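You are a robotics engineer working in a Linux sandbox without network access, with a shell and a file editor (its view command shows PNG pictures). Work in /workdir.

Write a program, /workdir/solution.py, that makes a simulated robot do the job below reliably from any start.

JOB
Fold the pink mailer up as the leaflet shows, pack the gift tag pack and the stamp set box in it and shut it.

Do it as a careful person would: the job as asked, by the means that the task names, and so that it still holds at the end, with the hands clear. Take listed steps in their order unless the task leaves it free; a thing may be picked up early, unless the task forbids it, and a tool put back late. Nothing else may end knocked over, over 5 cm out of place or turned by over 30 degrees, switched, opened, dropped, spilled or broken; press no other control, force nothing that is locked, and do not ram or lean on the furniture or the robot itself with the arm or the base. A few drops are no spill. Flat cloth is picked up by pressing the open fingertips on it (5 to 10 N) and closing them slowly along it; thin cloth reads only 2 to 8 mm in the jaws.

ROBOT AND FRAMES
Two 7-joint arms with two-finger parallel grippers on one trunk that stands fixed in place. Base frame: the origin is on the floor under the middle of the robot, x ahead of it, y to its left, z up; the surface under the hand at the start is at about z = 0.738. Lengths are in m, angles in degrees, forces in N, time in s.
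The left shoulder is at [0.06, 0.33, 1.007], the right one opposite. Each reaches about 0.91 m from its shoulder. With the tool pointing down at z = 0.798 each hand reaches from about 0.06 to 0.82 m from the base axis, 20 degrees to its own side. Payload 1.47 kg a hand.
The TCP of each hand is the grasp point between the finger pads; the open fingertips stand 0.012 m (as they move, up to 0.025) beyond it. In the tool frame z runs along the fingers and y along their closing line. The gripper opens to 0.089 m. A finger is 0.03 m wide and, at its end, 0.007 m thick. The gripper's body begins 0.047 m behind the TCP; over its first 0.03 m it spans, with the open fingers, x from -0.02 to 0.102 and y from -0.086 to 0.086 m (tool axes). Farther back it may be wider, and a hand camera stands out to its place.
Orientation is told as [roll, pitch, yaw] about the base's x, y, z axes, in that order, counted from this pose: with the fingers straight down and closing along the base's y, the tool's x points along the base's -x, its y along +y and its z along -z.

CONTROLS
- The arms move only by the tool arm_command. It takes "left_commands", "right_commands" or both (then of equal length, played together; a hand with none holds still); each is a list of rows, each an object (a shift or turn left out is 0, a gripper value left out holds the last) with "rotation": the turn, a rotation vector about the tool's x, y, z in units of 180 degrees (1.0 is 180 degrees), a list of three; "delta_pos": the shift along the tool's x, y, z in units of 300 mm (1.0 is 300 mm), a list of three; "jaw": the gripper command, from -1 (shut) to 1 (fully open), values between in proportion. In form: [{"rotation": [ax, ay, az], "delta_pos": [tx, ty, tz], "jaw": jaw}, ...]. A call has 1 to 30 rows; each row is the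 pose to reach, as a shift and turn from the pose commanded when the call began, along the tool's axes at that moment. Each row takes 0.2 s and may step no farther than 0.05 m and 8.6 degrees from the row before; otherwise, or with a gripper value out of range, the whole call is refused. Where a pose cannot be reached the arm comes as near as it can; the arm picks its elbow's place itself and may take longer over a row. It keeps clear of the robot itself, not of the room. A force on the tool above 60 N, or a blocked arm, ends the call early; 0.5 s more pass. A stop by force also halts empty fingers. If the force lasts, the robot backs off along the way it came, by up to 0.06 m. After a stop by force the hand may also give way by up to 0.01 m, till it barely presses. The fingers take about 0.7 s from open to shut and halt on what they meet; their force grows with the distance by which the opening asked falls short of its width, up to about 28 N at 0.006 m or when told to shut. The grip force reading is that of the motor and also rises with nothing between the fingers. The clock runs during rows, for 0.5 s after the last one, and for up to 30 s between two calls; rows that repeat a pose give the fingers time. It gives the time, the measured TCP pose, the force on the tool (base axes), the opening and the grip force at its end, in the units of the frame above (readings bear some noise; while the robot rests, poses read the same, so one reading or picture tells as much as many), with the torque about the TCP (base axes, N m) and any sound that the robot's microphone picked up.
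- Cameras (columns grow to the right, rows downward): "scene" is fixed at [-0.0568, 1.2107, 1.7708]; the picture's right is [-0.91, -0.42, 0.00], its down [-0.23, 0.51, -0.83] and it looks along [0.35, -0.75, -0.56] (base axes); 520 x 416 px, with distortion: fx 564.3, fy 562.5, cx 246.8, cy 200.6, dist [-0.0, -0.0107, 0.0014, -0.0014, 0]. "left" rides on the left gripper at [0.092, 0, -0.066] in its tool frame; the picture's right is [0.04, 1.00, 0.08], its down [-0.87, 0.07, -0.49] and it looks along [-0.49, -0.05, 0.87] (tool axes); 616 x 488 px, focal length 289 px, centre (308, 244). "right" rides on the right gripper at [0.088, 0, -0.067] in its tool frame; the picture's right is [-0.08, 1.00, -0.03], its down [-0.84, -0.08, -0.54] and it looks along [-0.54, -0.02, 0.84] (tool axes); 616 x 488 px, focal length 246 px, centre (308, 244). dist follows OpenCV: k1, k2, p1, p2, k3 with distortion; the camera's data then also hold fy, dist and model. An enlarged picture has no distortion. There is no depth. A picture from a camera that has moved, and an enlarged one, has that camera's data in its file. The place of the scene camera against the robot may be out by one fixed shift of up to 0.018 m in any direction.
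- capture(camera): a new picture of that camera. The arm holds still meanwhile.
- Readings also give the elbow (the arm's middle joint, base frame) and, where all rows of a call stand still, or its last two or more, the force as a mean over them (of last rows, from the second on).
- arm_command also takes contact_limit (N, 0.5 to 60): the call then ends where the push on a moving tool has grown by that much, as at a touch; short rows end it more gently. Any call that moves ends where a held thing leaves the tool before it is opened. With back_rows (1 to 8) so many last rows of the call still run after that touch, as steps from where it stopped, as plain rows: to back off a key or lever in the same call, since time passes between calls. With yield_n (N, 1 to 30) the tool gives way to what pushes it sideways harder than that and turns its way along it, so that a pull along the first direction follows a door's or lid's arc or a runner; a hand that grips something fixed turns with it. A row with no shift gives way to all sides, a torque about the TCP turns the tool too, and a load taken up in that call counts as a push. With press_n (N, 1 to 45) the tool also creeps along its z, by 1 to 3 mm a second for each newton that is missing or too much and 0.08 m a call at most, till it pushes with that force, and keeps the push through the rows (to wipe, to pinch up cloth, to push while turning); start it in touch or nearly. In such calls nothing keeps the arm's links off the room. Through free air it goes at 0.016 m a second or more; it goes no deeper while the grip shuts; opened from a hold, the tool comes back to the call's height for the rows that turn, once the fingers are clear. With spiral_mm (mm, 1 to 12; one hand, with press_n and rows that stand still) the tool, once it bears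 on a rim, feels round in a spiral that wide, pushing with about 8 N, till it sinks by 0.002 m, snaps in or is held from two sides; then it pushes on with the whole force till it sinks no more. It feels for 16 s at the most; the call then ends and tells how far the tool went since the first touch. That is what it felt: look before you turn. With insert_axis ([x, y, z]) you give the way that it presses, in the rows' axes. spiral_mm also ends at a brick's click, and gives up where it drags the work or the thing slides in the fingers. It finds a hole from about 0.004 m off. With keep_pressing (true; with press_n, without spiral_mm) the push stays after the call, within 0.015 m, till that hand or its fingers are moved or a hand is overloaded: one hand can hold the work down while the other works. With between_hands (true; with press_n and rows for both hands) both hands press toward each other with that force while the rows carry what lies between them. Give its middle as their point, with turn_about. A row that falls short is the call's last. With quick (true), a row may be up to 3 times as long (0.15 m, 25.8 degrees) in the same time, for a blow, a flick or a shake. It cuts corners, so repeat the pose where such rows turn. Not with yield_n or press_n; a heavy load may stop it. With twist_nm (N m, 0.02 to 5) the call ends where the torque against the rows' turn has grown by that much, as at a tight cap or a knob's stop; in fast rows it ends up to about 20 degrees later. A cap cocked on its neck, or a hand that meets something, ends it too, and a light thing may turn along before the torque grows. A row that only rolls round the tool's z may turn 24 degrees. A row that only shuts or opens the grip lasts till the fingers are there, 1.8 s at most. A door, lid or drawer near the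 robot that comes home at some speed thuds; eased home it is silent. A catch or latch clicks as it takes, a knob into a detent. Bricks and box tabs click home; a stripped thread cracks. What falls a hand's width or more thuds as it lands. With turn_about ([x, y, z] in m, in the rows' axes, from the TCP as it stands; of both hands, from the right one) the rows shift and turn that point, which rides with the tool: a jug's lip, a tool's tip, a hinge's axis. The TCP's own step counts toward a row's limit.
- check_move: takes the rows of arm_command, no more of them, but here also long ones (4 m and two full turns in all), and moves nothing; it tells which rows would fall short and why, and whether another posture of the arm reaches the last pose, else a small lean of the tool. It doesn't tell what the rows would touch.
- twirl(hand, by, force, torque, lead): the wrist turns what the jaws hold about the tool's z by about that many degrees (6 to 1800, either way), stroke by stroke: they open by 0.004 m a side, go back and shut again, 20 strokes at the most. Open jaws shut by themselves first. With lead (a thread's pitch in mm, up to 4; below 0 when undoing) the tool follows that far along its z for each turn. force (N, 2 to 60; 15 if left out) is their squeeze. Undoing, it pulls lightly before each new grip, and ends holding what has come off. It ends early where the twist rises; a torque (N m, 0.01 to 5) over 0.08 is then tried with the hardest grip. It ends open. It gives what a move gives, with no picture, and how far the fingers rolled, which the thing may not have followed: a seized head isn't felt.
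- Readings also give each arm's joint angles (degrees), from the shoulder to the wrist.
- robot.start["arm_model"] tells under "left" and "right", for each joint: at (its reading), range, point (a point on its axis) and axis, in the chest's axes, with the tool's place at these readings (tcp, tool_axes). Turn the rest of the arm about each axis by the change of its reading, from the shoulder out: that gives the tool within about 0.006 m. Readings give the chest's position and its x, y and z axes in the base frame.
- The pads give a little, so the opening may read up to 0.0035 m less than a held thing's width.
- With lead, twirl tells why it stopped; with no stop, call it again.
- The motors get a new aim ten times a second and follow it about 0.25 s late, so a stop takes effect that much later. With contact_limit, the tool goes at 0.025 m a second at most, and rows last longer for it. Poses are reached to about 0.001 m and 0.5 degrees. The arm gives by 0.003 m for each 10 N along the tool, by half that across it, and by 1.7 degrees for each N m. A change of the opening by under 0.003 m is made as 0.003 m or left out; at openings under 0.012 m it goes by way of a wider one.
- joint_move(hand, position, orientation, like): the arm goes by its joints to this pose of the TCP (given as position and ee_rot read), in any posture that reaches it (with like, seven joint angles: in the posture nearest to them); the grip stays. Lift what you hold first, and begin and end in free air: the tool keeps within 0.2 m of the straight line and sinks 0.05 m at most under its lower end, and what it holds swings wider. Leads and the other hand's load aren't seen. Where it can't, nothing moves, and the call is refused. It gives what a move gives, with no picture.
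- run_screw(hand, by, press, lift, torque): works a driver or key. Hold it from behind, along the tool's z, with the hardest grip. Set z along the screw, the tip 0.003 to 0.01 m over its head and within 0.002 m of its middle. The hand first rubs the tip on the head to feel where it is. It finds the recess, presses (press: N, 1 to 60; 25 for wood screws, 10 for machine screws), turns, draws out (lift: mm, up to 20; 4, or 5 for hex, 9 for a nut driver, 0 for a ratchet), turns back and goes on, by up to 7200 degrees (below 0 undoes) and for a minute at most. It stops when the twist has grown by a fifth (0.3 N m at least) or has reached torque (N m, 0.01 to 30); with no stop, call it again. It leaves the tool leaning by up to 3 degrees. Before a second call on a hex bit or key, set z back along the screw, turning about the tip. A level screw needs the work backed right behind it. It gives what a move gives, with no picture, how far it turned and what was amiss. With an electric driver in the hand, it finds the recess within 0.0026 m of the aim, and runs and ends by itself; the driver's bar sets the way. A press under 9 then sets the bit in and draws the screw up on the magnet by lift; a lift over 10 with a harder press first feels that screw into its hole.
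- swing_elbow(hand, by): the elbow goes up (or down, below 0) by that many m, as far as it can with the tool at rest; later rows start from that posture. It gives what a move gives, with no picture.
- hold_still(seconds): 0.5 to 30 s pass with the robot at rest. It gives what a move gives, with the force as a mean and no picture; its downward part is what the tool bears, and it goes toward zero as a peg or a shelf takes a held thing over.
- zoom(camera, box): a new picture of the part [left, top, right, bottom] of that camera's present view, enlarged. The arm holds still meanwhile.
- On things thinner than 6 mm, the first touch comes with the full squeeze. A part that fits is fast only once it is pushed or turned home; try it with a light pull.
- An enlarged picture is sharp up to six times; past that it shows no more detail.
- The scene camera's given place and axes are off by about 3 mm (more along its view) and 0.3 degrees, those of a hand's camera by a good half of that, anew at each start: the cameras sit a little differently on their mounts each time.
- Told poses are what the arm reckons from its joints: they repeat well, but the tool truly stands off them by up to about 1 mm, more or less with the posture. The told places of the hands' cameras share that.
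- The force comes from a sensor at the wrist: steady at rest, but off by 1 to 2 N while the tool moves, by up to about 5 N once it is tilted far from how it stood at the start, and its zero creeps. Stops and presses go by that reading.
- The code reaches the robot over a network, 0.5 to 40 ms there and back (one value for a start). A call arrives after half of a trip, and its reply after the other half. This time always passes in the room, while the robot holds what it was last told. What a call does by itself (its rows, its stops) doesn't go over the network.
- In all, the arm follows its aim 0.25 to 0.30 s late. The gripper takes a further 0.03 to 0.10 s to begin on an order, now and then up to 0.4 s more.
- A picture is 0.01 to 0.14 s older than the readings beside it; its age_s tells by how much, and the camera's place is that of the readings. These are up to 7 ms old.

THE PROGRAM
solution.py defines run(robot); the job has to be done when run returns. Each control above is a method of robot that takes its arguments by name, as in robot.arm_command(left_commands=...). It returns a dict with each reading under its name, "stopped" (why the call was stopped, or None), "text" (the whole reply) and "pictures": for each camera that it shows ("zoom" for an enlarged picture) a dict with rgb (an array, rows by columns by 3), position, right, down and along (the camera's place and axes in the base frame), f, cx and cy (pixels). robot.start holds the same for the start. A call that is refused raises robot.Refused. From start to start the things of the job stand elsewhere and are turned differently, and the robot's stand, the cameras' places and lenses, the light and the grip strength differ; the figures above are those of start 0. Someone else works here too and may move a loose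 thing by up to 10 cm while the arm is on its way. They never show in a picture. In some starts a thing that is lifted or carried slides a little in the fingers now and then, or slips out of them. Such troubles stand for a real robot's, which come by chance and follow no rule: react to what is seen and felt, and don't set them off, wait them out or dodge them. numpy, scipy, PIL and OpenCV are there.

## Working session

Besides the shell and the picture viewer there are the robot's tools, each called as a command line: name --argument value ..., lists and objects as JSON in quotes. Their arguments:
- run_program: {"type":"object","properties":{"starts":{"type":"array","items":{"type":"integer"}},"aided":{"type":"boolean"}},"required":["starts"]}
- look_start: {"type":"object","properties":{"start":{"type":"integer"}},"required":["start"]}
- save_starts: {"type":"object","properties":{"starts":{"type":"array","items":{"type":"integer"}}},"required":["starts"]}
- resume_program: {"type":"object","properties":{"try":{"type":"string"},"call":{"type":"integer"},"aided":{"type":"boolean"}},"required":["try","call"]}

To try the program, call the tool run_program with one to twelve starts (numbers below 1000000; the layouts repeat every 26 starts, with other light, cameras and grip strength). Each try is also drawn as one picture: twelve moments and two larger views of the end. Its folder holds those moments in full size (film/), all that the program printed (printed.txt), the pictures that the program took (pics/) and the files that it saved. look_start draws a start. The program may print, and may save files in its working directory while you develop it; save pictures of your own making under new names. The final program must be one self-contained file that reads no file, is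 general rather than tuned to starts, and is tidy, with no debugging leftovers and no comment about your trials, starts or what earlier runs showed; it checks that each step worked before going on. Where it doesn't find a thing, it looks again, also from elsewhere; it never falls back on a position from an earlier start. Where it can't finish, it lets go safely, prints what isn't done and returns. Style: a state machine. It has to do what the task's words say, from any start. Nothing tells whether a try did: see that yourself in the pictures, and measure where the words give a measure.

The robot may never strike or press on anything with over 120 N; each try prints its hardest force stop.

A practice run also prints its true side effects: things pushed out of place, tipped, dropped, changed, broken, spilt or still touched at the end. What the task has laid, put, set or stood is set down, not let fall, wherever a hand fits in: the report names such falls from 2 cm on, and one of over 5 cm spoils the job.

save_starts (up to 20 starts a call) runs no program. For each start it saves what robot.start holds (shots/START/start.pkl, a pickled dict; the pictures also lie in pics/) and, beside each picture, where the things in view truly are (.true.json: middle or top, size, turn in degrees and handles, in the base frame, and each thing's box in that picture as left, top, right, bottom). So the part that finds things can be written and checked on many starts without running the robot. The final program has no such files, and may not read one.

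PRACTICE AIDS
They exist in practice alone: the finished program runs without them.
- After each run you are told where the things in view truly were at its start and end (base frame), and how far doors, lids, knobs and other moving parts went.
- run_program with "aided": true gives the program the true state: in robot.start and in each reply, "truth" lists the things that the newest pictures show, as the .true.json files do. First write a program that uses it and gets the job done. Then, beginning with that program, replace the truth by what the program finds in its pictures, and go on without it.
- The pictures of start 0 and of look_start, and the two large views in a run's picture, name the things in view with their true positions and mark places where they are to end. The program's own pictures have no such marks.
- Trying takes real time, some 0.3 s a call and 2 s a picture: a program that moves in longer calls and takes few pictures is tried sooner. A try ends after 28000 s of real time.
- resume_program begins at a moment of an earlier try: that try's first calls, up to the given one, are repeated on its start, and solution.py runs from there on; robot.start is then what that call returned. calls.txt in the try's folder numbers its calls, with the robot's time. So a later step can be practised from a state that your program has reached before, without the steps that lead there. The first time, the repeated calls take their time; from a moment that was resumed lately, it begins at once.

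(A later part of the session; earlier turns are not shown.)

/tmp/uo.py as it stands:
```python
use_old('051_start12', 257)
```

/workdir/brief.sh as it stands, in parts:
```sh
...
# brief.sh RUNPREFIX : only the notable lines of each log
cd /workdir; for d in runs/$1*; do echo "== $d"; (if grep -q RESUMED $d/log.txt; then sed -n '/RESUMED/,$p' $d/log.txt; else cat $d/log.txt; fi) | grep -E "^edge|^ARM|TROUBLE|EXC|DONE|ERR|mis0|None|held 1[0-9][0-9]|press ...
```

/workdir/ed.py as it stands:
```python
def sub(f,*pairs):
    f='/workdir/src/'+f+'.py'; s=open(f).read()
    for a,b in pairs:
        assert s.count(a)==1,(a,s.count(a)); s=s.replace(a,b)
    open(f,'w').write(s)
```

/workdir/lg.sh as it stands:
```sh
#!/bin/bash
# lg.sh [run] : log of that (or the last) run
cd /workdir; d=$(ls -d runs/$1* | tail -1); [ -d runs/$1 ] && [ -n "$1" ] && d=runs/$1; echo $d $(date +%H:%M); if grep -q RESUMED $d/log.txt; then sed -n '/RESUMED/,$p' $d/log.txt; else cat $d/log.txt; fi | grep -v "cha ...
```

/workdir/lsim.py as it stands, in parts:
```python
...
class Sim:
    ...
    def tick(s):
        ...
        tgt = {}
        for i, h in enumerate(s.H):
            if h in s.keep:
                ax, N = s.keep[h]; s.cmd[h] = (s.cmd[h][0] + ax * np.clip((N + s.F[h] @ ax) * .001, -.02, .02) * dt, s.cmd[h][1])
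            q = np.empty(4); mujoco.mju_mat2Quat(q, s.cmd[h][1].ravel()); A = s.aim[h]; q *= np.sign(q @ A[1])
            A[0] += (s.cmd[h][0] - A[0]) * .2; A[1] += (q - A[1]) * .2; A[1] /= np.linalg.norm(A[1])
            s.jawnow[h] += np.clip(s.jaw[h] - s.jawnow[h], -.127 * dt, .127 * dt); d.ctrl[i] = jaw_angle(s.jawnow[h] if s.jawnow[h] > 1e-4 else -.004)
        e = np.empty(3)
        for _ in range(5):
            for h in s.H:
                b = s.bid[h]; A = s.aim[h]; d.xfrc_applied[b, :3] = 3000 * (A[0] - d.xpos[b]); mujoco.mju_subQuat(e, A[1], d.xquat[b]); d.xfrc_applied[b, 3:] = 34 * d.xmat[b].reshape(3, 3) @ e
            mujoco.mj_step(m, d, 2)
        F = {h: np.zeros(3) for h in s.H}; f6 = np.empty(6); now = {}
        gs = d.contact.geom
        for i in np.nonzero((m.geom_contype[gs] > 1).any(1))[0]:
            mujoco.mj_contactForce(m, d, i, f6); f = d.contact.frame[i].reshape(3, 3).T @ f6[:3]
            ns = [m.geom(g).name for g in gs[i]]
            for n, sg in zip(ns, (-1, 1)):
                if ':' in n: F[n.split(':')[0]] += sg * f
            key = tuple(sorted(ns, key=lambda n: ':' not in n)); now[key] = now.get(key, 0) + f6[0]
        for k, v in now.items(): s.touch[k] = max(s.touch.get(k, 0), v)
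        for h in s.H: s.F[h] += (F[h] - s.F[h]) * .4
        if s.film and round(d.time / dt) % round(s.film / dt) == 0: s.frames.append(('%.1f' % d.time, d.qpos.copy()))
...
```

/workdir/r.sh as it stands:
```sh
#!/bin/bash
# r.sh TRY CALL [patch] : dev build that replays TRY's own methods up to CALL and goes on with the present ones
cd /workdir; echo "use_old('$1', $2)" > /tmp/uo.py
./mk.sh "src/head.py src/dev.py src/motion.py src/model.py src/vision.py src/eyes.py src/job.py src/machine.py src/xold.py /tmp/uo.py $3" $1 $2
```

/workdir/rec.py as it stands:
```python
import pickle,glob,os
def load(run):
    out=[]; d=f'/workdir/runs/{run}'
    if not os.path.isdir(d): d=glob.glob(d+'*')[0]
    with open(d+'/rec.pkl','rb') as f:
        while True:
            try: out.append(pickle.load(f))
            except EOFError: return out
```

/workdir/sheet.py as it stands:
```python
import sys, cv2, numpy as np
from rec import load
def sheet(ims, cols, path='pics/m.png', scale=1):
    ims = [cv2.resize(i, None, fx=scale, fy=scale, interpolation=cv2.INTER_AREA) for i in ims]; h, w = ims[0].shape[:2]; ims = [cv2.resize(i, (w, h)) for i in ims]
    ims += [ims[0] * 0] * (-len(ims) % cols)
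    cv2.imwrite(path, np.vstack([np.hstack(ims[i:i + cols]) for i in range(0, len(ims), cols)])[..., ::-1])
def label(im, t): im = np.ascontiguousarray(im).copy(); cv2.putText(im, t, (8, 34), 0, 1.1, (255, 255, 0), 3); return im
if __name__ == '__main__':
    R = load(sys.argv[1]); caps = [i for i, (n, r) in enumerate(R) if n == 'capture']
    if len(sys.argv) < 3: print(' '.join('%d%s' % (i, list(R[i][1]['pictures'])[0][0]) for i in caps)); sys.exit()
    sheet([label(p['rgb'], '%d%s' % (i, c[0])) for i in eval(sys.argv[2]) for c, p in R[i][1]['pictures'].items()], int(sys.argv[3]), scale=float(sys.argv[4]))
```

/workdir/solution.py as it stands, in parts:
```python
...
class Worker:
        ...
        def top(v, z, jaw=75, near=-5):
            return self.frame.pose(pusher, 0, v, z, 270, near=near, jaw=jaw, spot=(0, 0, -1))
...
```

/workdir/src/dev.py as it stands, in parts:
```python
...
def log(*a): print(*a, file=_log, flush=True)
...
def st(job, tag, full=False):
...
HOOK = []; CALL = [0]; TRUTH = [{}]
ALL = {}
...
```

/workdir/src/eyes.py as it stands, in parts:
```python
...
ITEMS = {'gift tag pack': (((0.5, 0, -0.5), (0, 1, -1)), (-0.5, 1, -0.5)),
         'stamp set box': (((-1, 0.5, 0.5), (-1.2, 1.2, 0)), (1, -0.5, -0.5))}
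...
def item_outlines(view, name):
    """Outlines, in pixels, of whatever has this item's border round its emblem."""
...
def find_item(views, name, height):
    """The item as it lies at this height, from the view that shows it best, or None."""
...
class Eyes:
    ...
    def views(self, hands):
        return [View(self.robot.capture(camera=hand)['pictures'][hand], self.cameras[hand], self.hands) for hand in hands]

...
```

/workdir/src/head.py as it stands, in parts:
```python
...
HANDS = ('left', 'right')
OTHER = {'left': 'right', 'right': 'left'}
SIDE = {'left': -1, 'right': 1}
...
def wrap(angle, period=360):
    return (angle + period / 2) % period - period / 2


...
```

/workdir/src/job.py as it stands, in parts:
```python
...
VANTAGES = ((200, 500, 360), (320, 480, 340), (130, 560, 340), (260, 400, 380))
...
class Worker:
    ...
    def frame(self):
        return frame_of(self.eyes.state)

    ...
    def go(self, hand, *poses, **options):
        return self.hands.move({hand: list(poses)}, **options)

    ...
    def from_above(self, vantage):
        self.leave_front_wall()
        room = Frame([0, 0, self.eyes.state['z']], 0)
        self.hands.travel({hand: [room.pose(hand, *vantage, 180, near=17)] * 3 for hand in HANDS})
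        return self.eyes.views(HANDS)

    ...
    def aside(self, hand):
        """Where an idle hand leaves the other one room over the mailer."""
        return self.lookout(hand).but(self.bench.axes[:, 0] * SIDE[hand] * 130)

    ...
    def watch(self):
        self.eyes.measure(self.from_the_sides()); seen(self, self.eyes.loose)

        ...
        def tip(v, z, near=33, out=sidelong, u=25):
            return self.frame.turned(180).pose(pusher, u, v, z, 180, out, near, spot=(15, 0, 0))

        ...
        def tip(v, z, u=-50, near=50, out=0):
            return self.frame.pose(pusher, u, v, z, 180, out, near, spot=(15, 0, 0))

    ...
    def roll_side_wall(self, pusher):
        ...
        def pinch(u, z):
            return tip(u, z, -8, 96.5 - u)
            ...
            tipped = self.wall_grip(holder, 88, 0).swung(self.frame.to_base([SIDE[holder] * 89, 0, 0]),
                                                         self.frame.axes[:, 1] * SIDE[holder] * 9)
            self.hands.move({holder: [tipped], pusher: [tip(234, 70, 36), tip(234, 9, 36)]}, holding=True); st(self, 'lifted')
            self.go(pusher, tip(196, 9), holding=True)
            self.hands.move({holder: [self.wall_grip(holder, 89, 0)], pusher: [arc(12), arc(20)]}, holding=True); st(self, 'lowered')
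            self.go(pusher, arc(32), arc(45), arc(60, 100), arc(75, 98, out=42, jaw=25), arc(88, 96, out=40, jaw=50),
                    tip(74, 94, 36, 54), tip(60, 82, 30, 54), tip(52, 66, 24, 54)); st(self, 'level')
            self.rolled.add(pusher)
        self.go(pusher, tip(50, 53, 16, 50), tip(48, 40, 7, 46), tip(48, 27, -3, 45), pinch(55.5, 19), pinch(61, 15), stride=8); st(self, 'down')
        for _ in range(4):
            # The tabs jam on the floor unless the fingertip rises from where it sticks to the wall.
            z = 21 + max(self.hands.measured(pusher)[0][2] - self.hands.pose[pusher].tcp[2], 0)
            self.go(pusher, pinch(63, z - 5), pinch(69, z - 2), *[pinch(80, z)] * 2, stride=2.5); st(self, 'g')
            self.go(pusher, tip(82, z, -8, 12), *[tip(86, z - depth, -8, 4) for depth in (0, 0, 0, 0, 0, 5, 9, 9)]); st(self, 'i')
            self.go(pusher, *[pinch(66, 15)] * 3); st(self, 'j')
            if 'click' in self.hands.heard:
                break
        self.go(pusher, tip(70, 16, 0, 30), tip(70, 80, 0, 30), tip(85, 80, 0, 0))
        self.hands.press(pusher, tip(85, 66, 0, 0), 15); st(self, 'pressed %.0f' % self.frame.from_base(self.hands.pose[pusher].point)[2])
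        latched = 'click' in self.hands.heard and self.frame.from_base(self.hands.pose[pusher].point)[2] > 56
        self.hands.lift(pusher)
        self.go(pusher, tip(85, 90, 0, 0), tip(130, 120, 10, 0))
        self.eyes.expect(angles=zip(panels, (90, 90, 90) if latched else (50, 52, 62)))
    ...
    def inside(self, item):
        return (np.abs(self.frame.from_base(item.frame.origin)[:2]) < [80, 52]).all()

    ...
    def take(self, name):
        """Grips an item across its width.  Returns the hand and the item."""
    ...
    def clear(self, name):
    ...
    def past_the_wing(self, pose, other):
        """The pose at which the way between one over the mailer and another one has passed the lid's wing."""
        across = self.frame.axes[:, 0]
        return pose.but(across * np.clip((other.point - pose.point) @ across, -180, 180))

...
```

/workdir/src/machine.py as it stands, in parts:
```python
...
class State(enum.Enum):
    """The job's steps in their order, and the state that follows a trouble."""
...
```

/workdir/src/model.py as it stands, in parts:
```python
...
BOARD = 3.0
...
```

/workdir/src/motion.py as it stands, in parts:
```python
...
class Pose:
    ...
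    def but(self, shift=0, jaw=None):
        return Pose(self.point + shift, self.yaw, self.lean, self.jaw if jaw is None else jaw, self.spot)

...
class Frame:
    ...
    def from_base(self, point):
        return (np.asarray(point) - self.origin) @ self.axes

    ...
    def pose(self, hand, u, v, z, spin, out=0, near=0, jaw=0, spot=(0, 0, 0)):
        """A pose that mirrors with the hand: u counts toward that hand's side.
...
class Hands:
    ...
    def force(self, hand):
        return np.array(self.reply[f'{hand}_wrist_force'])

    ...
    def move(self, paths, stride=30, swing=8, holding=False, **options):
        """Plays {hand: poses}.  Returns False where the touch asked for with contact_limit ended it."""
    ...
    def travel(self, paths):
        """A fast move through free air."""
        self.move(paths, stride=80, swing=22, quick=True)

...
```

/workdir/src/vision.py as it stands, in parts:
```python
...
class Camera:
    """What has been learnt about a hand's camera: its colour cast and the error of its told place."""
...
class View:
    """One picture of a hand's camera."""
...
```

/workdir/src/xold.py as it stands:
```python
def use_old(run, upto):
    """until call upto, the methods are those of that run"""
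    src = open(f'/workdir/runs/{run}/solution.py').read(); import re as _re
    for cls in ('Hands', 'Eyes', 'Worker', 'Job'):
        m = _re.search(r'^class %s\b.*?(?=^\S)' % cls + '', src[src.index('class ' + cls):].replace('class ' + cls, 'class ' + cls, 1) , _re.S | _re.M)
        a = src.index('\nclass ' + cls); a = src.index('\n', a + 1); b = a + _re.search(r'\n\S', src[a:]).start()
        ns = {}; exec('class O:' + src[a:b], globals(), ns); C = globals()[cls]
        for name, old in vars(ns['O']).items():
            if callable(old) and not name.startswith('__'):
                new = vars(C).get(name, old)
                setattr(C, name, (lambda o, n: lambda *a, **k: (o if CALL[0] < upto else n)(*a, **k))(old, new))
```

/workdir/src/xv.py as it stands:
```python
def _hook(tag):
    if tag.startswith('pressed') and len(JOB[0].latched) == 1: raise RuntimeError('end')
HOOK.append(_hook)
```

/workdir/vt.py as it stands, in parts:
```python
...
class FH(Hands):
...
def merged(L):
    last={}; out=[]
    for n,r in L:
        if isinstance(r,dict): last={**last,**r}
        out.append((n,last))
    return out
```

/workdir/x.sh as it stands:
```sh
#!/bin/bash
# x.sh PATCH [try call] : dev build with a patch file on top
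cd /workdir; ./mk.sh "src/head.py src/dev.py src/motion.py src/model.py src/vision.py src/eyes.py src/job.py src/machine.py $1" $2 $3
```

```bash
cd /workdir && python3 - <<'E'
from ed import sub
s=open('src/job.py').read()
a=s.index("        self.go(pusher, tip(50, 53, 16, 50), tip(48, 40"); b=s.index("            self.go(pusher, *[pinch(66, 15)] * 3)")
s=s[:a]+"""        for _ in range(5):
            self.go(pusher, tip(50, 53, 16, 50), tip(48, 40, 7, 46), tip(48, 27, -3, 45), pinch(55.5, 19), pinch(61, 15), stride=8); st(self, 'down')
            if self.hands.force(pusher)[2] > 10:
                continue
            # The tabs jam on the floor unless the fingertip rises as it pushes them toward their slots.
            self.go(pusher, pinch(69, 19), *[pinch(80, 21)] * 2, stride=2.5); st(self, 'g')
            self.go(pusher, tip(82, 21, -8, 12), *[tip(86, z, -8, 4) for z in (21, 21, 21, 21, 21, 16, 12, 12)]); st(self, 'i')
"""+s[b:]
open('src/job.py','w').write(s)
E
./x.sh src/xv.py 054_start31 147
```

```text
(no output)
```

resume_program --try "054_start31" --call 147 --aided true

```text
start 31: the program ran to its end; ended at 289 s after 40 calls; force stops 0; side effects: swap box front is still touched; swap box right roll is still touched; picture: runs/056_start31/film.png
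truly, at the start (base frame, m): pink mailer middle [0.579, -0.221, 0.74], turned -34.0 degrees; gift tag pack middle [0.467, 0.153, 0.747], turned -99.0 degrees; pink mailer inside top [0.581, -0.218, 0.742], turned -34.0 degrees; stamp set box middle [0.427, -0.426, 0.747], turned 29.0 degrees; pink mailer left lid wing middle [0.59, -0.027, 0.74], turned to 0.0 degrees (shut 90.0, open 0.0); pink mailer left back ear middle [0.535, -0.092, 0.74], turned to 0.0 degrees (shut 90.0, open 0.0); pink mailer left inner wall middle [0.424, -0.118, 0.74], turned to 0.0 degrees (shut 90.0, open 0.0); pink mailer left wall top middle [0.452, -0.136, 0.74], turned to 0.0 degrees (shut 90.0, open 0.0); pink mailer left outer wall middle [0.48, -0.155, 0.74], turned to -0.0 degrees (shut 90.0, open 0.0); pink mailer front wall middle [0.532, -0.291, 0.74], turned to 0.0 degrees (shut 90.0, open 0.0); plastic cup middle [0.331, -0.561, 0.789], turned 85.0 degrees; pen pot middle [0.53, 0.333, 0.791], turned -54.0 degrees; pink mailer lid middle [0.672, -0.082, 0.74], turned to -0.0 degrees (shut 90.0, open 0.0); pink mailer left front ear middle [0.442, -0.23, 0.74], turned to -0.0 degrees (shut 90.0, open 0.0); pink mailer back wall middle [0.626, -0.151, 0.74], turned to -0.0 degrees (shut 90.0, open 0.0); pink mailer tuck flap middle [0.716, -0.016, 0.74], turned to -0.0 degrees (shut 90.0, open 0.0)
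truly, at the end (base frame, m): pink mailer middle [0.487, -0.223, 0.74], turned 85.0 degrees; gift tag pack middle [0.467, 0.153, 0.747], turned -99.0 degrees; pink mailer inside top [0.483, -0.223, 0.742], turned 85.0 degrees; stamp set box middle [0.425, -0.461, 0.747], turned 30.0 degrees; pink mailer right wall top middle [0.494, -0.139, 0.802], turned to 85.1 degrees (shut 90.0, open 0.0); pink mailer front wall middle [0.541, -0.228, 0.77], turned to 89.5 degrees (shut 90.0, open 0.0); pink mailer right inner wall middle [0.493, -0.142, 0.772], turned to 95.0 degrees (shut 90.0, open 0.0); pink mailer right outer wall middle [0.494, -0.135, 0.771], turned to 90.4 degrees (shut 90.0, open 0.0); pink mailer right front ear middle [0.524, -0.141, 0.77], turned to 90.1 degrees (shut 90.0, open 0.0); pink mailer right lid wing middle [0.442, -0.12, 0.854], turned to 1.2 degrees (shut 90.0, open 0.0); pink mailer right back ear middle [0.463, -0.136, 0.77], turned to 90.1 degrees (shut 90.0, open 0.0); pink mailer left wall top middle [0.48, -0.308, 0.801], turned to 88.8 degrees (shut 90.0, open 0.0); pink mailer left inner wall middle [0.48, -0.304, 0.771], turned to 90.6 degrees (shut 90.0, open 0.0); pink mailer left outer wall middle [0.479, -0.311, 0.771], turned to 89.5 degrees (shut 90.0, open 0.0); pink mailer left back ear middle [0.449, -0.305, 0.77], turned to 89.5 degrees (shut 90.0, open 0.0); pink mailer lid middle [0.433, -0.219, 0.854], turned to 1.0 degrees (shut 90.0, open 0.0)
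truly, parts that move: pink mailer left lid wing turns from 90 (shut) to 0 (open) degrees: 0 at the start, 0 to 1.4 on the way, 1.3 at the end; pink mailer left back ear turns from 90 (shut) to 0 (open) degrees: 0 at the start, 0 to 90 on the way, 89.5 at the end; pink mailer left inner wall turns from 90 (shut) to 0 (open) degrees: 0 at the start, 0 to 99.9 on the way, 90.6 at the end; pink mailer left wall top turns from 90 (shut) to 0 (open) degrees: 0 at the start, 0 to 96.7 on the way, 88.8 at the end; pink mailer left outer wall turns from 90 (shut) to 0 (open) degrees: -0 at the start, -0 to 90.4 on the way, 89.5 at the end; pink mailer front wall turns from 90 (shut) to 0 (open) degrees: 0 at the start, 0 to 90.5 on the way, 89.5 at the end; pink mailer lid turns from 90 (shut) to 0 (open) degrees: -0 at the start, -0 to 1.3 on the way, 1 at the end; pink mailer left front ear turns from 90 (shut) to 0 (open) degrees: -0 at the start, -0 to 90 on the way, 89.5 at the end
```

```bash
cd /workdir && ./lg.sh | sed -e 's/M([-0-9 ]*) -\?[0-9]*//'
```

```text
runs/056_start31 11:36
=== RESUMED
#147 218s down L:F(-3 2 -1)e(-1 1 0) R:F(1 -5 20)e(-3 1 8) R:w42.5  riw=64 rwt=96
#148 227s down R:F(0 0 2)e(0 0 -1)  riw=60
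#150 230s g  riw=99 rwt=80
#151 233s i L:F(-1 3 -2)e(-1 2 0) R:F(3 -1 18)e(-1 4 10) R:w13.6  rwt=82 heard: click, click
#152 234s j  bw=88 riw=97
#155 239s pressed 65 L:F(-1 2 -1)e(0 1 0) R:F(1 -5 18)  riw=91 rwt=89
#160 246s left 
#167 252s gripped 2.8  fw=90
#168 253s held R:F(1 -1 5)e(0 0 1)  t2
#171 258s lid pushed R:F(1 0 6)e(0 0 1)  t2 bw=91
#172 260s lifted R:F(1 -2 5)e(0 0 1)  t9
#174 262s lowered L:F(-1 -1 -1)e(-1 0 0) R:F(1 0 4)e(0 0 1)  t1 liw=8 low=22 lwt=9
#175 264s level L:F(-2 -1 2)e(0 0 2) R:F(3 0 6)e(1 0 1)  lbe=90 lfe=90 liw=12 low=90 lwt=75
#176 267s down L:F(-3 -4 15)e(3 1 10) L:w40.3 R:F(2 1 5)e(1 0 1)  bw=90 liw=59 lwt=99
#177 269s down L:F(0 0 2)e(1 -1 -1) R:F(1 0 2)e(0 0 1) 
#178 271s g L:F(2 -1 -3)e(-1 0 -1) R:F(-2 1 4)e(-2 0 2)  t1 liw=108 lwt=70
#179 274s i L:F(-4 -1 6)e(2 1 6) L:w13.6 R:F(3 1 3)e(1 1 1)  liw=106 lwt=74
#180 275s j R:F(1 0 4)e(-1 0 1)  liw=101 lwt=78
#181 278s down L:F(0 -1 5)e(2 0 5) R:F(1 0 3)e(0 0 1) 
#182 280s g L:F(0 -1 2)e(1 0 2) R:F(0 0 2)e(0 0 1)  liw=100 lwt=80 heard: click, click
#183 283s i L:F(-7 -5 20)e(2 3 12) L:w13.6 R:F(3 3 2)e(2 1 1) 
#184 284s j R:F(0 0 3)e(-1 0 1) 
#187 289s pressed 66 L:F(-3 -4 14) R:F(2 2 0)e(1 0 1)  liw=95 lwt=85
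EXC RuntimeError('end') ['run:1448', 'run:1402', 'on_side_walls:1343', 'roll_side_wall:1086', 'st:76', '_hook:1414']
ARM l u486 z388 j3 55 j4 140 j5 107 j7 159
ARM r u239 z374 j3 49 j4 158 j5 70 j7 93
real time 124
```

```bash
cd /workdir; cat > final.py <<'E'
import re, ast, builtins, symtable, os
parts = [open(f'src/{n}.py').read().strip('\n') for n in 'head motion model vision eyes job machine'.split()]
s = '\n\n\n'.join(parts) + '\n'
s = re.sub(r'; (st\(|log\(|seen\(|seen_item\(|guard\(|self\.misfit ).*', '', s)
s = re.sub(r'\n{4,}', '\n\n\n', s)
tree = ast.parse(s); top = symtable.symtable(s, 's', 'exec'); known = {x.get_name() for x in top.get_symbols() if x.is_assigned() or x.is_imported() or x.is_namespace()}
def walk(t):
    for x in t.get_symbols():
        if x.is_global() and x.get_name() not in known and not hasattr(builtins, x.get_name()): print('UNDEFINED', x.get_name())
    for c in t.get_children(): walk(c)
walk(top)
for n in ast.walk(tree):
    if isinstance(n, ast.FunctionDef) and len(re.findall(r'\b%s\b' % n.name, s)) < 2 and not n.name.startswith(('on_', 'run')): print('UNUSED', n.name)
for n in known:
    if len(re.findall(r'\b%s\b' % n, s)) < 2 and n != 'run': print('UNUSED', n)
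L = s.split('\n'); print(len(L), 'lines; over 120:', sum(len(l) > 120 for l in L), 'max', max(map(len, L)))
os.makedirs('final', exist_ok=True)
for p in ('solution.py', 'final/solution.py'): open(p, 'w').write(s)
E
python3 final.py; grep -n ";" solution.py | cut -c1-90
```

```text
UNDEFINED z
UNDEFINED jaw
UNDEFINED near
1357 lines; over 120: 14 max 131
68:    yaw counts on past a half turn, so that blends stay in the wrist's range; lean is a
100:    """A level frame on the table; heading is the bearing of its v axis."""
272:    """Each panel's parent and outline on the flat blank; an outline begins and ends o
404:        """The image's values at a grid of points; NaN where they are out of sight."""
688:    """The robot at the table.  edge lies on the table's near edge; bench is where the
```

run_program --starts '[30]'

```text
start 30: the program ran to its end; ended at 442 s after 300 calls; force stops 0; side effects: none; picture: runs/057_start30/film.png
truly, at the start (base frame, m): pink mailer middle [0.527, -0.131, 0.746], turned -134.0 degrees; gift tag pack middle [0.607, 0.136, 0.753], turned -5.0 degrees; pink mailer inside top [0.53, -0.133, 0.748], turned -134.0 degrees; stamp set box middle [0.472, -0.491, 0.753], turned -173.0 degrees; pink mailer left front ear middle [0.543, 0.005, 0.746], turned to -0.0 degrees (shut 90.0, open 0.0); pink mailer front wall middle [0.466, -0.072, 0.746], turned to 0.0 degrees (shut 90.0, open 0.0); pink mailer left outer wall middle [0.61, -0.045, 0.746], turned to -0.0 degrees (shut 90.0, open 0.0); pink mailer left wall top middle [0.633, -0.021, 0.746], turned to 0.0 degrees (shut 90.0, open 0.0); pink mailer left inner wall middle [0.656, 0.003, 0.746], turned to 0.0 degrees (shut 90.0, open 0.0); pink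 mailer right inner wall middle [0.398, -0.264, 0.746], turned to 0.0 degrees (shut 90.0, open 0.0); pink mailer left back ear middle [0.662, -0.11, 0.746], turned to 0.0 degrees (shut 90.0, open 0.0); pink mailer right wall top middle [0.421, -0.241, 0.746], turned to 0.0 degrees (shut 90.0, open 0.0); pink mailer right front ear middle [0.392, -0.151, 0.746], turned to -0.0 degrees (shut 90.0, open 0.0); pink mailer right outer wall middle [0.444, -0.216, 0.746], turned to -0.0 degrees (shut 90.0, open 0.0); pink mailer back wall middle [0.588, -0.19, 0.746], turned to -0.0 degrees (shut 90.0, open 0.0); pink mailer right back ear middle [0.511, -0.267, 0.746], turned to 0.0 degrees (shut 90.0, open 0.0)
truly, at the end (base frame, m): pink mailer left wall top middle [0.477, -0.237, 0.808], turned to 83.5 degrees (shut 90.0, open 0.0); pink mailer right wall top middle [0.506, -0.069, 0.808], turned to 83.0 degrees (shut 90.0, open 0.0); pink mailer left lid wing middle [0.477, -0.226, 0.782], turned to 95.1 degrees (shut 90.0, open 0.0); pink mailer right lid wing middle [0.504, -0.078, 0.782], turned to 93.7 degrees (shut 90.0, open 0.0); pink mailer left outer wall middle [0.476, -0.24, 0.777], turned to 89.6 degrees (shut 90.0, open 0.0); pink mailer right outer wall middle [0.507, -0.066, 0.777], turned to 89.6 degrees (shut 90.0, open 0.0); pink mailer left inner wall middle [0.477, -0.233, 0.778], turned to 95.8 degrees (shut 90.0, open 0.0); pink mailer right inner wall middle [0.506, -0.073, 0.778], turned to 96.2 degrees (shut 90.0, open 0.0); pink mailer lid middle [0.491, -0.153, 0.805], turned to 91.4 degrees (shut 90.0, open 0.0); pink mailer front wall middle [0.545, -0.162, 0.776], turned to 89.3 degrees (shut 90.0, open 0.0); pink mailer back wall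 middle [0.439, -0.143, 0.777], turned to 91.1 degrees (shut 90.0, open 0.0); water mister middle [0.36, -0.643, 0.857], turned -63.0 degrees; plastic cup middle [0.605, 0.335, 0.795], turned -91.0 degrees
truly, parts that move: pink mailer left front ear turns from 90 (shut) to 0 (open) degrees: -0 at the start, -42.4 to 154.7 on the way, 89.5 at the end; pink mailer front wall turns from 90 (shut) to 0 (open) degrees: 0 at the start, 0 to 150.4 on the way, 89.3 at the end; pink mailer left outer wall turns from 90 (shut) to 0 (open) degrees: -0 at the start, -0 to 90.4 on the way, 89.6 at the end; pink mailer left wall top turns from 90 (shut) to 0 (open) degrees: 0 at the start, 0 to 93.1 on the way, 83.5 at the end; pink mailer left inner wall turns from 90 (shut) to 0 (open) degrees: 0 at the start, 0 to 105 on the way, 95.8 at the end; pink mailer right inner wall turns from 90 (shut) to 0 (open) degrees: 0 at the start, 0 to 106.4 on the way, 96.2 at the end; pink mailer left back ear turns from 90 (shut) to 0 (open) degrees: 0 at the start, -23.2 to 149.6 on the way, 89.5 at the end; pink mailer right wall top turns from 90 (shut) to 0 (open) degrees: 0 at the start, -0.4 to 99 on the way, 83 at the end
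While packing the items: stopped in row 5 (right hand): the held thing left the tool; the commanded pose is now the measured one
The mailer is folded, packed and shut.
```

View /workdir/runs/057_start30/film.png

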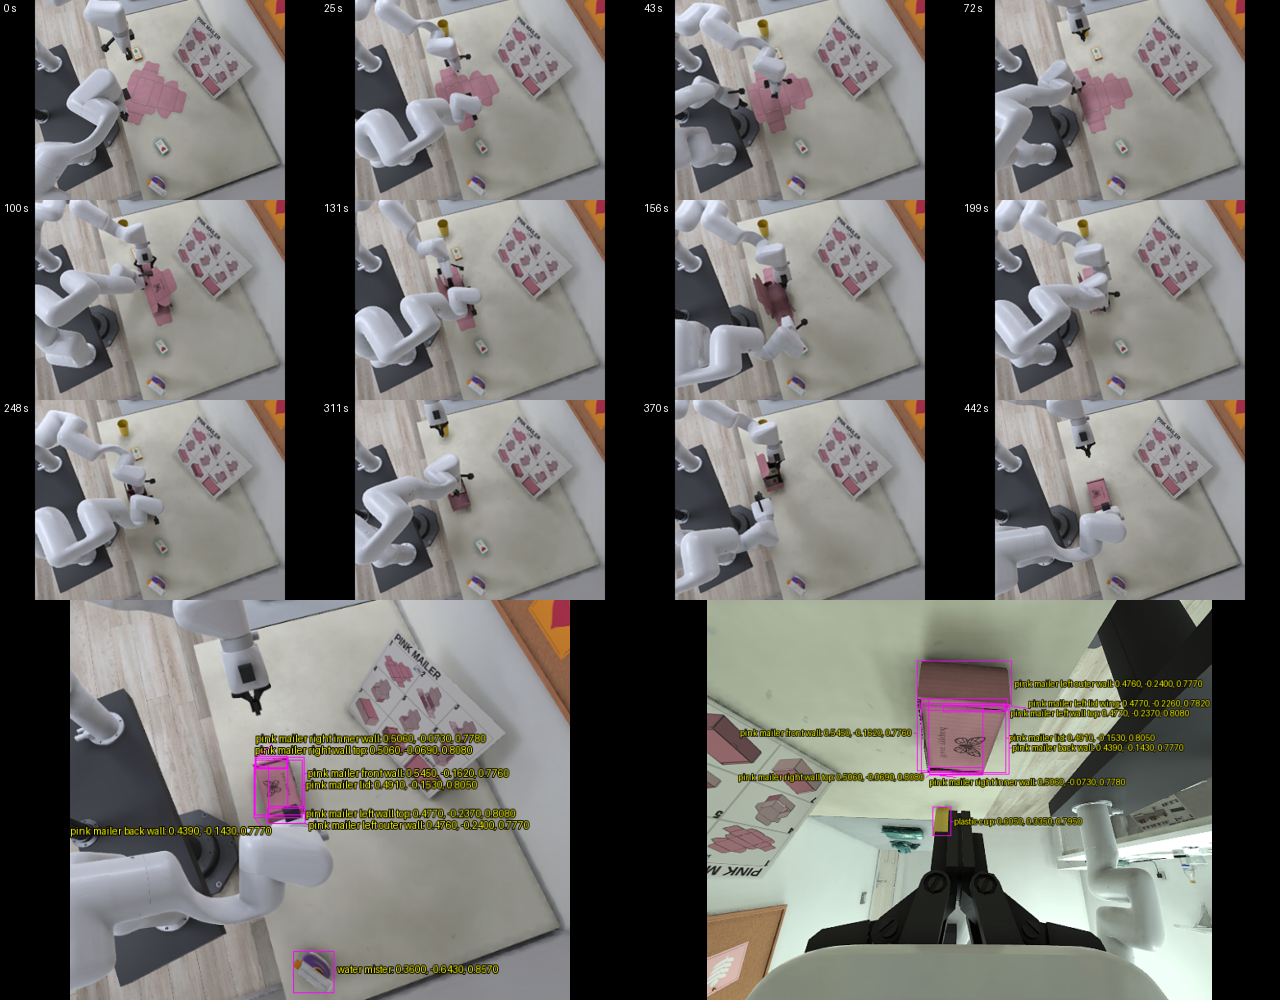

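```bash
cd /workdir; cp solution.py final/solution_057.py; ls runs/057_start30/pics | tr '\n' ' ' | cut -c1-1800; grep -n "left the tool" runs/057_start30/calls.txt | cut -c1-200
```

```text
000_left.json 000_left.png 000_right.json 000_right.png 000_scene.json 000_scene.png 006_left.json 006_left.png 007_right.json 007_right.png 009_left.json 009_left.png 010_right.json 010_right.png 013_left.json 013_left.png 014_right.json 014_right.png 024_left.json 024_left.png 025_right.json 025_right.png 028_left.json 028_left.png 029_right.json 029_right.png 036_left.json 036_left.png 037_right.json 037_right.png 040_left.json 040_left.png 041_right.json 041_right.png 057_left.json 057_left.png 058_right.json 058_right.png 062_left.json 062_left.png 063_right.json 063_right.png 072_left.json 072_left.png 073_right.json 073_right.png 075_left.json 075_left.png 076_right.json 076_right.png 096_left.json 096_left.png 097_right.json 097_right.png 100_left.json 100_left.png 101_right.json 101_right.png 104_left.json 104_left.png 116_left.json 116_left.png 120_left.json 120_left.png 121_right.json 121_right.png 123_left.json 123_left.png 124_right.json 124_right.png 127_right.json 127_right.png 139_right.json 139_right.png 142_right.json 142_right.png 166_right.json 166_right.png 169_left.json 169_left.png 170_right.json 170_right.png 172_left.json 172_left.png 173_right.json 173_right.png 177_left.json 177_left.png 200_left.json 200_left.png 203_left.json 203_left.png 206_left.json 206_left.png 207_right.json 207_right.png 210_left.json 210_left.png 214_right.json 214_right.png 217_left.json 217_left.png 218_left.json 218_left.png 223_left.json 223_left.png 225_left.json 225_left.png 226_right.json 226_right.png 230_right.json 230_right.png 234_left.json 234_left.png 242_left.json 242_left.png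 243_right.json 243_right.png 246_right.json 246_right.png 248_left.json 248_left.png 249_right.json 249_right.png 251_left.json 251_left.png 252_right.json 252_right.png 255_right.
```

```bash
cd /workdir && python3 - <<'E'
from ed import sub
sub('job',("tip(70, 80, 0, 30), tip(85, 80, 0, 0))","tip(70, 80, 0, 30), tip(83, 80, 0, 0))"),("tip(85, 66, 0, 0), 15)","tip(83, 66, 0, 0), 18)"),("tip(85, 90, 0, 0)","tip(83, 90, 0, 0)"))
E
grep -n "def tip(u, z, out=45" -A1 src/job.py; ./lg.sh 054_start35 | sed -n '/^#16[4-9] /,/^#21[0-9]/p' | cut -c1-100
```

```text
324:        def tip(u, z, out=45, jaw=0):
325-            return self.frame.pose(pusher, u, 4, z, 180, out=out, near=-5, jaw=jaw, spot=(0, 0, 1))
#164 250s pressed 64 L:F(-1 2 -1)e(-2 0 0) R:F(2 -4 16) M(497 68 749) 7 riw=94 rwt=86
#169 256s held L:F(0 0 2) M(501 16 750) 7 t1
  #170 see ERR(-2 2 0) 0
#171 258s left M(502 17 749) 7
  #174 see ERR(-1 2 1) 0
  #177 gift  [-297.   49.   -3.] err[-2. -2. -2.] 0
#180 268s gripped 8 M(502 17 749) 7
#182 273s above M(502 17 749) 7
  #183 gift  [-34. -12.  77.] err[-2. -8. -1.] -1 t7
slid -3.2
#186 278s down -1 M(504 16 749) 7
  #189 gift  [-34.  -3.   3.] err[-1. 0.  1.] 1
  #195 stamp [304.  62.  -3.] err[0. -3. -1.] 0
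#198 292s gripped 11 M(504 16 749) 7
#200 296s above M(504 16 749) 7
  #201 stamp [ 34. -12.  77.] err[-1. -6. -2.] 0 t7
slid 1.4
#204 301s down 1 M(505 17 749) 7
  #207 stamp [34. -8.  3.] err[-1. -2.  2.] -1
#214 311s gripped 3.2 R:F(0 0 2)e(0 0 1) M(507 17 749) 7 fw=91
```

```bash
cd /workdir && python3 - <<'E'
from ed import sub
sub('job',("""        out, near, play = 0, -5, 26
        if self.inside(item):
            out, near, play = -0.2 * SIDE[hand] * self.frame.from_base(item.frame.origin)[0], -9, 10
""","""        ground, out, near, play = 0, 0, -5, 26
        if self.inside(item):
            ground, out, near, play = BOARD, -0.2 * SIDE[hand] * self.frame.from_base(item.frame.origin)[0], -9, 10
"""),("name, item.frame.origin[2])","name, self.frame.origin[2] + ground)"))
E
cat > src/xv.py <<'E'
def drop(job, hand, u, name):
    held = job.hands.pose[hand]
    put = job.frame.pose(hand, u, 5, 90, 180, out=-6, near=-9, jaw=held.jaw)
    job.hands.move({hand: [held.but(Z * 80), job.past_the_wing(put, held), put, put], OTHER[hand]: [job.aside(OTHER[hand])]})
    job.hands.load = {}
    job.go(hand, *[put.but(jaw=held.jaw + 12)] * 3)
    job.go(hand, *[job.frame.pose(hand, 30, -8, 125, 180, near=-3, jaw=70)] * 3); job.eyes.views([hand]); t = ALL[name]
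    log(CALL[0], name, job.frame.from_base(np.array(t['centre']) * 1000), t['tilt'], t['call'])
def _hook(tag):
    if CALL[0] == 180:
        job = JOB[0]; HOOK.clear()
        drop(job, 'left', 100, 'gift tag pack'); job.watch()
        hand, item = job.take('stamp set box'); drop(job, hand, 68, 'stamp set box'); job.from_above(VANTAGES[0]); log(CALL[0])
        raise RuntimeError('end')
HOOK.append(_hook)
E
./r.sh 054_start35 180 src/xv.py
```

```text
(no output)
```

resume_program --try "054_start35" --call 180 --aided true

```text
start 35: the program ran to its end; ended at 301 s after 20 calls; force stops 0; side effects: swap tags was dropped, not set down; swap stamps was dropped, not set down; gift tag pack was let fall 8 cm into its place; stamp set box was let fall 8 cm into its place; picture: runs/058_start35/film.png
truly, at the start (base frame, m): pink mailer middle [0.491, 0.041, 0.749], turned -118.0 degrees; gift tag pack middle [0.519, 0.318, 0.756], turned -125.0 degrees; pink mailer inside top [0.495, 0.039, 0.75], turned -118.0 degrees; stamp set box middle [0.607, -0.276, 0.755], turned -50.0 degrees; pink mailer right inner wall middle [0.403, -0.123, 0.749], turned to 0.0 degrees (shut 90.0, open 0.0); pink mailer left front ear middle [0.47, 0.176, 0.749], turned to -0.0 degrees (shut 90.0, open 0.0); pink mailer right wall top middle [0.419, -0.094, 0.749], turned to 0.0 degrees (shut 90.0, open 0.0); pink mailer right back ear middle [0.513, -0.094, 0.749], turned to 0.0 degrees (shut 90.0, open 0.0); pink mailer front wall middle [0.417, 0.081, 0.749], turned to 0.0 degrees (shut 90.0, open 0.0); pink mailer right outer wall middle [0.435, -0.064, 0.749], turned to -0.0 degrees (shut 90.0, open 0.0); pink mailer right lid wing middle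 [0.592, -0.126, 0.749], turned to 0.0 degrees (shut 90.0, open 0.0); pink mailer left outer wall middle [0.548, 0.146, 0.749], turned to -0.0 degrees (shut 90.0, open 0.0); pink mailer left wall top middle [0.564, 0.176, 0.749], turned to 0.0 degrees (shut 90.0, open 0.0); pink mailer left inner wall middle [0.579, 0.205, 0.749], turned to 0.0 degrees (shut 90.0, open 0.0); pink mailer right front ear middle [0.367, -0.015, 0.749], turned to -0.0 degrees (shut 90.0, open 0.0); pink mailer back wall middle [0.566, 0.001, 0.749], turned to -0.0 degrees (shut 90.0, open 0.0)
truly, at the end (base frame, m): pink mailer middle [0.501, 0.012, 0.749], turned 97.0 degrees; gift tag pack middle [0.504, 0.167, 0.756], turned 98.0 degrees; pink mailer inside top [0.497, 0.011, 0.75], turned 97.0 degrees; stamp set box middle [0.513, -0.019, 0.758], turned 96.0 degrees; pink mailer tuck flap middle [0.449, 0.005, 0.941], turned to 1.0 degrees (shut 90.0, open 0.0); pink mailer right lid wing middle [0.436, 0.104, 0.863], turned to 1.3 degrees (shut 90.0, open 0.0); pink mailer left lid wing middle [0.46, -0.094, 0.863], turned to 1.2 degrees (shut 90.0, open 0.0); pink mailer lid middle [0.448, 0.005, 0.862], turned to 0.5 degrees (shut 90.0, open 0.0); pink mailer right wall top middle [0.491, 0.096, 0.81], turned to 84.1 degrees (shut 90.0, open 0.0); pink mailer left wall top middle [0.512, -0.073, 0.81], turned to 85.7 degrees (shut 90.0, open 0.0); pink mailer right outer wall middle [0.49, 0.099, 0.78], turned to 89.6 degrees (shut 90.0, open 0.0); pink mailer right inner wall middle [0.491, 0.092, 0.781], turned to 95.2 degrees (shut 90.0, open 0.0); pink mailer right front ear middle [0.521, 0.1, 0.778], turned to 89.5 degrees (shut 90.0, open 0.0); pink mailer left outer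 wall middle [0.512, -0.076, 0.78], turned to 89.6 degrees (shut 90.0, open 0.0); pink mailer left inner wall middle [0.511, -0.069, 0.78], turned to 93.6 degrees (shut 90.0, open 0.0); pink mailer left front ear middle [0.542, -0.069, 0.778], turned to 89.5 degrees (shut 90.0, open 0.0)
truly, parts that move: pink mailer right inner wall turns from 90 (shut) to 0 (open) degrees: 0 at the start, 0 to 100.4 on the way, 95.2 at the end; pink mailer left front ear turns from 90 (shut) to 0 (open) degrees: -0 at the start, -27.9 to 153.7 on the way, 89.5 at the end; pink mailer right wall top turns from 90 (shut) to 0 (open) degrees: 0 at the start, 0 to 98.4 on the way, 84.1 at the end; pink mailer right back ear turns from 90 (shut) to 0 (open) degrees: 0 at the start, -23.1 to 146.4 on the way, 89.5 at the end; pink mailer front wall turns from 90 (shut) to 0 (open) degrees: 0 at the start, 0 to 147 on the way, 89.3 at the end; pink mailer right outer wall turns from 90 (shut) to 0 (open) degrees: -0 at the start, -0 to 90.4 on the way, 89.6 at the end; pink mailer right lid wing turns from 90 (shut) to 0 (open) degrees: 0 at the start, 0 to 1.3 on the way, 1.3 at the end; pink mailer left outer wall turns from 90 (shut) to 0 (open) degrees: -0 at the start, -0 to 90.4 on the way, 89.6 at the end
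```

```bash
cd /workdir && ./lg.sh; python3 sheet.py 058_start35 | tail -c 80
```

```text
runs/058_start35 11:56
=== RESUMED
#180 268s gripped 8 M(502 17 749) 7
184 gift tag pack [-147.1   18.1    7.7] 180 184
  #187 see ERR(-2 3 1) 0
  #190 stamp [298.  65.  0.] err[-2. -2.  2.] -1
#193 293s gripped 13 R:w45.6 M(501 11 749) 7
197 stamp set box [33.2  5.5  9.7] 180 197
200
EXC RuntimeError('end') ['run:1472', 'run:1402', '<lambda>:1423', 'on_pack:78', '<lambda>:1423', 'pack:429', '<lambda>:1423', 'take:381', 'st:76', '_hook:1438']
ARM l u411 z446 j3 123 j4 160 j5 91 j7 132
ARM r u340 z447 j3 24 j4 145 j5 69 j7 98
real time 35
144r 146l 147r 150r 168r 170r 173l 174r 177l 184l 186l 187r 190r 197r 199l 200r
```

```bash
cd /workdir; python3 sheet.py 058_start35 "[184,197,199,190]" 2 0.9
```

```text
(no output)
```

View /workdir/pics/m.png

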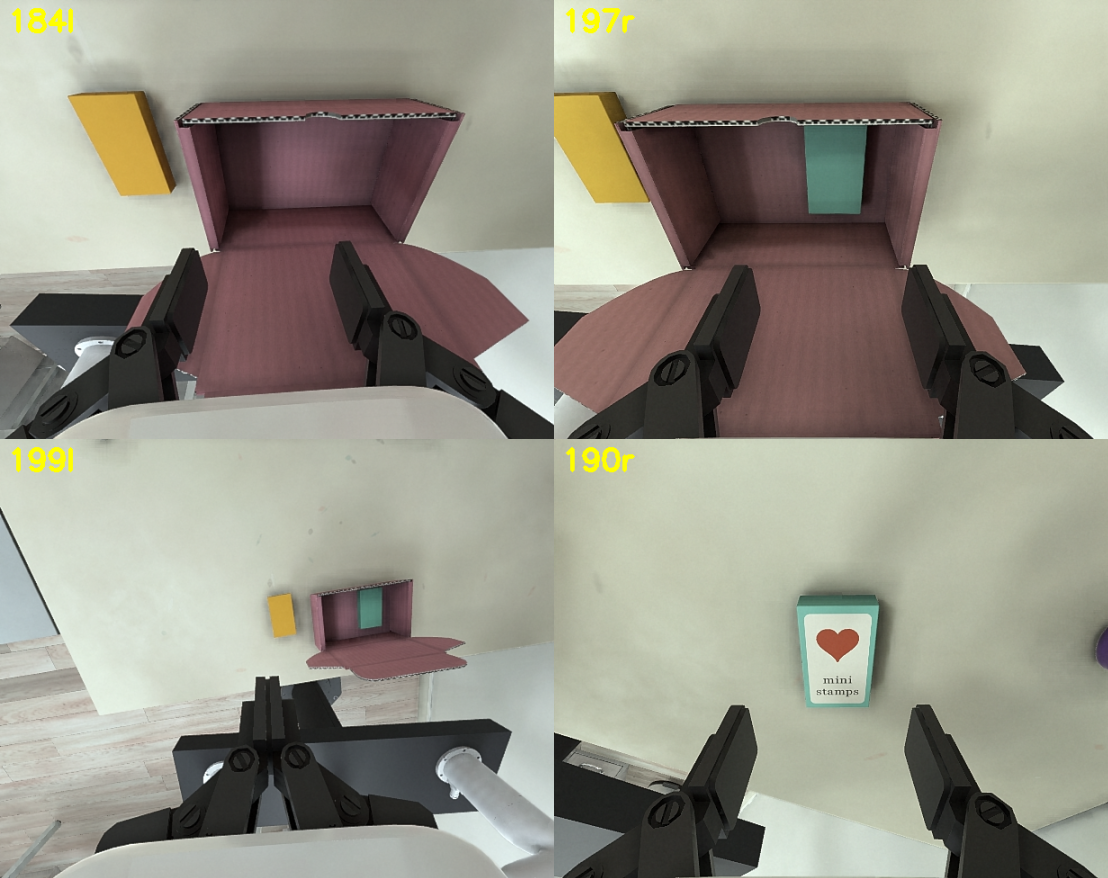

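```bash
cd /workdir && python3 - <<'E'
from ed import sub
sub('eyes',('''    """Outlines, in pixels, of whatever has this item's border round its emblem."""''','''    """Outlines, in pixels, of whatever has this item's colour round its emblem or, lying face down, all over."""'''),
('''            if 30 < rim.sum() < 0.6 * inside.sum() and (marked & inside & ~rim).sum() > 0.008 * inside.sum():
                yield cv2.convexHull(cv2.findNonZero(np.uint8(rim)))[:, 0].astype(float)
''','''            plain = rim.sum() > 0.65 * inside.sum()
            if plain or rim.sum() > 30 and (marked & inside & ~rim).sum() > 0.008 * inside.sum():
                yield cv2.convexHull(cv2.findNonZero(np.uint8(rim)))[:, 0].astype(float), plain
'''),("for outline in item_outlines(view, name):","for outline, plain in item_outlines(view, name):"),
('''                found.append((miss + 3 * cut_off + np.linalg.norm(item.frame.origin - view.origin) / 300, len(found), item))
''','''                doubt = miss + 3 * cut_off + 6 * plain + np.linalg.norm(item.frame.origin - view.origin) / 300
                found.append((doubt, len(found), item))
'''))
sub('job',('''        self.hands.move({hand: [self.frame.pose(hand, 0, -8, 125, 180, near=-3, jaw=70)] * 3,
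                         OTHER[hand]: [self.aside(OTHER[hand])]})
''','''        above, here = self.frame.pose(hand, -35, 8, 190, 270), self.hands.pose[hand]
        self.hands.travel({hand: [here.but(Z * (above.point - here.point)), *[above] * 3],
                           OTHER[hand]: [self.aside(OTHER[hand])]})
'''))
E
cat vt.py | head -40; cat > /tmp/fp.py <<'E'
import sys; sys.path.insert(0,'/workdir')
from vt import *
import re
for run in sys.argv[1:]:
    L=merged(load(run)); cams={h:Camera(h) for h in HANDS}; z=[t for t in L[0][1]['truth'] if t['name']=='pink mailer'][0]['centre'][2]*1000-1.5; out=[]; n_=0
    for k,(n,r) in enumerate(L):
        if n!='capture': continue
        h=list(r['pictures'])[0]; P=r['pictures'][h]
        if abs(wrap(r[h+'_ee_rot'][2]-180))>60 and P['position'][2]>.97: continue
        v=View(P,cams[h],FH(r)); n_+=1
        for name in ITEMS:
            real=item_outlines
            outs=[o for o in real(v,name) if o[1]]
            find_item.__globals__['item_outlines']=lambda *a: outs
            it=find_item([v],name,z); find_item.__globals__['item_outlines']=real
            if it: out.append((k,name[:4],it.values.round().astype(int).tolist()))
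    print(run,n_,out)
E
python3 /tmp/fp.py 058_start35 054_start26 054_start27 054_start28 054_start29 054_start31 047_start4 047_start8 042_start6 051_start11 051_start12
```

```text
import sys,time,pickle,json,glob,numpy as np,cv2,math
sys.path.insert(0,'/workdir')
from rec import load
G=globals(); exec(''.join(open('/workdir/src/'+f+'.py').read() for f in ('head','motion','model','vision','eyes')),G)
np.set_printoptions(precision=1,suppress=True,linewidth=200)
class FH(Hands):
    def __init__(s,r): s.reply=r; s.load={h:0 for h in HANDS if r[h+"_finger_force"]>6 and r[h+"_grip_width"]>.03}
def true_pose(things):
    """pose from all pivots that lie in the floor's plane"""
    T={t['name'].replace('pink mailer ',''):t for t in things}
    ref={'pink mailer':(0,0),'front wall':(0,54),'back wall':(0,-54),'left outer wall':(88.3,0),'right outer wall':(-88.3,0)}
    flat=lambda n:abs(T.get(n,{}).get('now',9))<.6
    if flat('back wall'): ref['lid']=(0,-114.8); ref['tuck flap']=(0,-219.4)
    for n,s in (('left',1),('right',-1)):
        if flat(n+' outer wall'): ref[n+' wall top']=(s*149.4,0); ref[n+' inner wall']=(s*156.1,0)
    A=[];B=[]
    for n,p in ref.items():
        if n in T: A.append(complex(*p)); q=T[n].get('pivot',T[n]['centre']); B.append(complex(q[0],q[1])*1000)
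    if 'pink mailer' not in T: return None
    m=T['pink mailer']; A=np.array(A);B=np.array(B)
    r=((B-B.mean())*(A-A.mean()).conj()).sum()+3300*np.exp(1j*math.radians(m['yaw']-180)); r/=abs(r); o=(B-r*A).mean()
    return dict(x=o.real,y=o.imag,z=(sum(m['foot_top_z'])+m['centre'][2])/3*1000-1.6,heading=wrap(math.degrees(np.angle(r))+90))
def err(s,t): return np.array([s['x']-t['x'],s['y']-t['y'],s['z']-t['z'],wrap(s['heading']-t['heading'])])
def merged(L):
    last={}; out=[]
    for n,r in L:
        if isinstance(r,dict): last={**last,**r}
        out.append((n,last))
    return out
058_start35 20 [(184, 'gift', [503, 169, 747, 8, 48, 86]), (197, 'stam', [508, -18, 747, 6, 47, 72]), (199, 'gift', [505, 167, 747, 8, 49, 85]), (199, 'stam', [514, -21, 747, 7, 43, 79]), (200, 'gift', [504, 173, 748, 4, 43, 84]), (200, 'stam', [512, -14, 747, 6, 40, 79])]
054_start26 35 [(105, 'stam', [559, 278, 738, 64, 45, 73])]
054_start27 28 []
054_start28 31 []
054_start29 24 []
054_start31 16 []
047_start4 15 [(4, 'gift', [-62, 739, 744, 81, 39, 80])]
047_start8 26 []
042_start6 22 []
051_start11 24 []
051_start12 31 []
```

```bash
cd /workdir && python3 - <<'E'
from ed import sub
sub('eyes',('''            if not 2000 < area < 8000:
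''','''            if not 2000 < area < 8000 or low[:, 0].min() < 150:
'''))
E
sed -i "s/        raise RuntimeError('end')/        job.eyes.filled = True; HOOK.append(_end); raise Trouble('dropped')/" src/xv.py; cat >> src/xv.py <<'E'
def _end(tag):
    if JOB[0].step is State.FLAPS: raise RuntimeError('end')
E
./mk.sh "src/head.py src/dev.py src/motion.py src/model.py src/vision.py src/eyes.py src/job.py src/machine.py src/xold.py /tmp/uo.py src/xv.py" 058_start35 200
```

```text
(no output)
```

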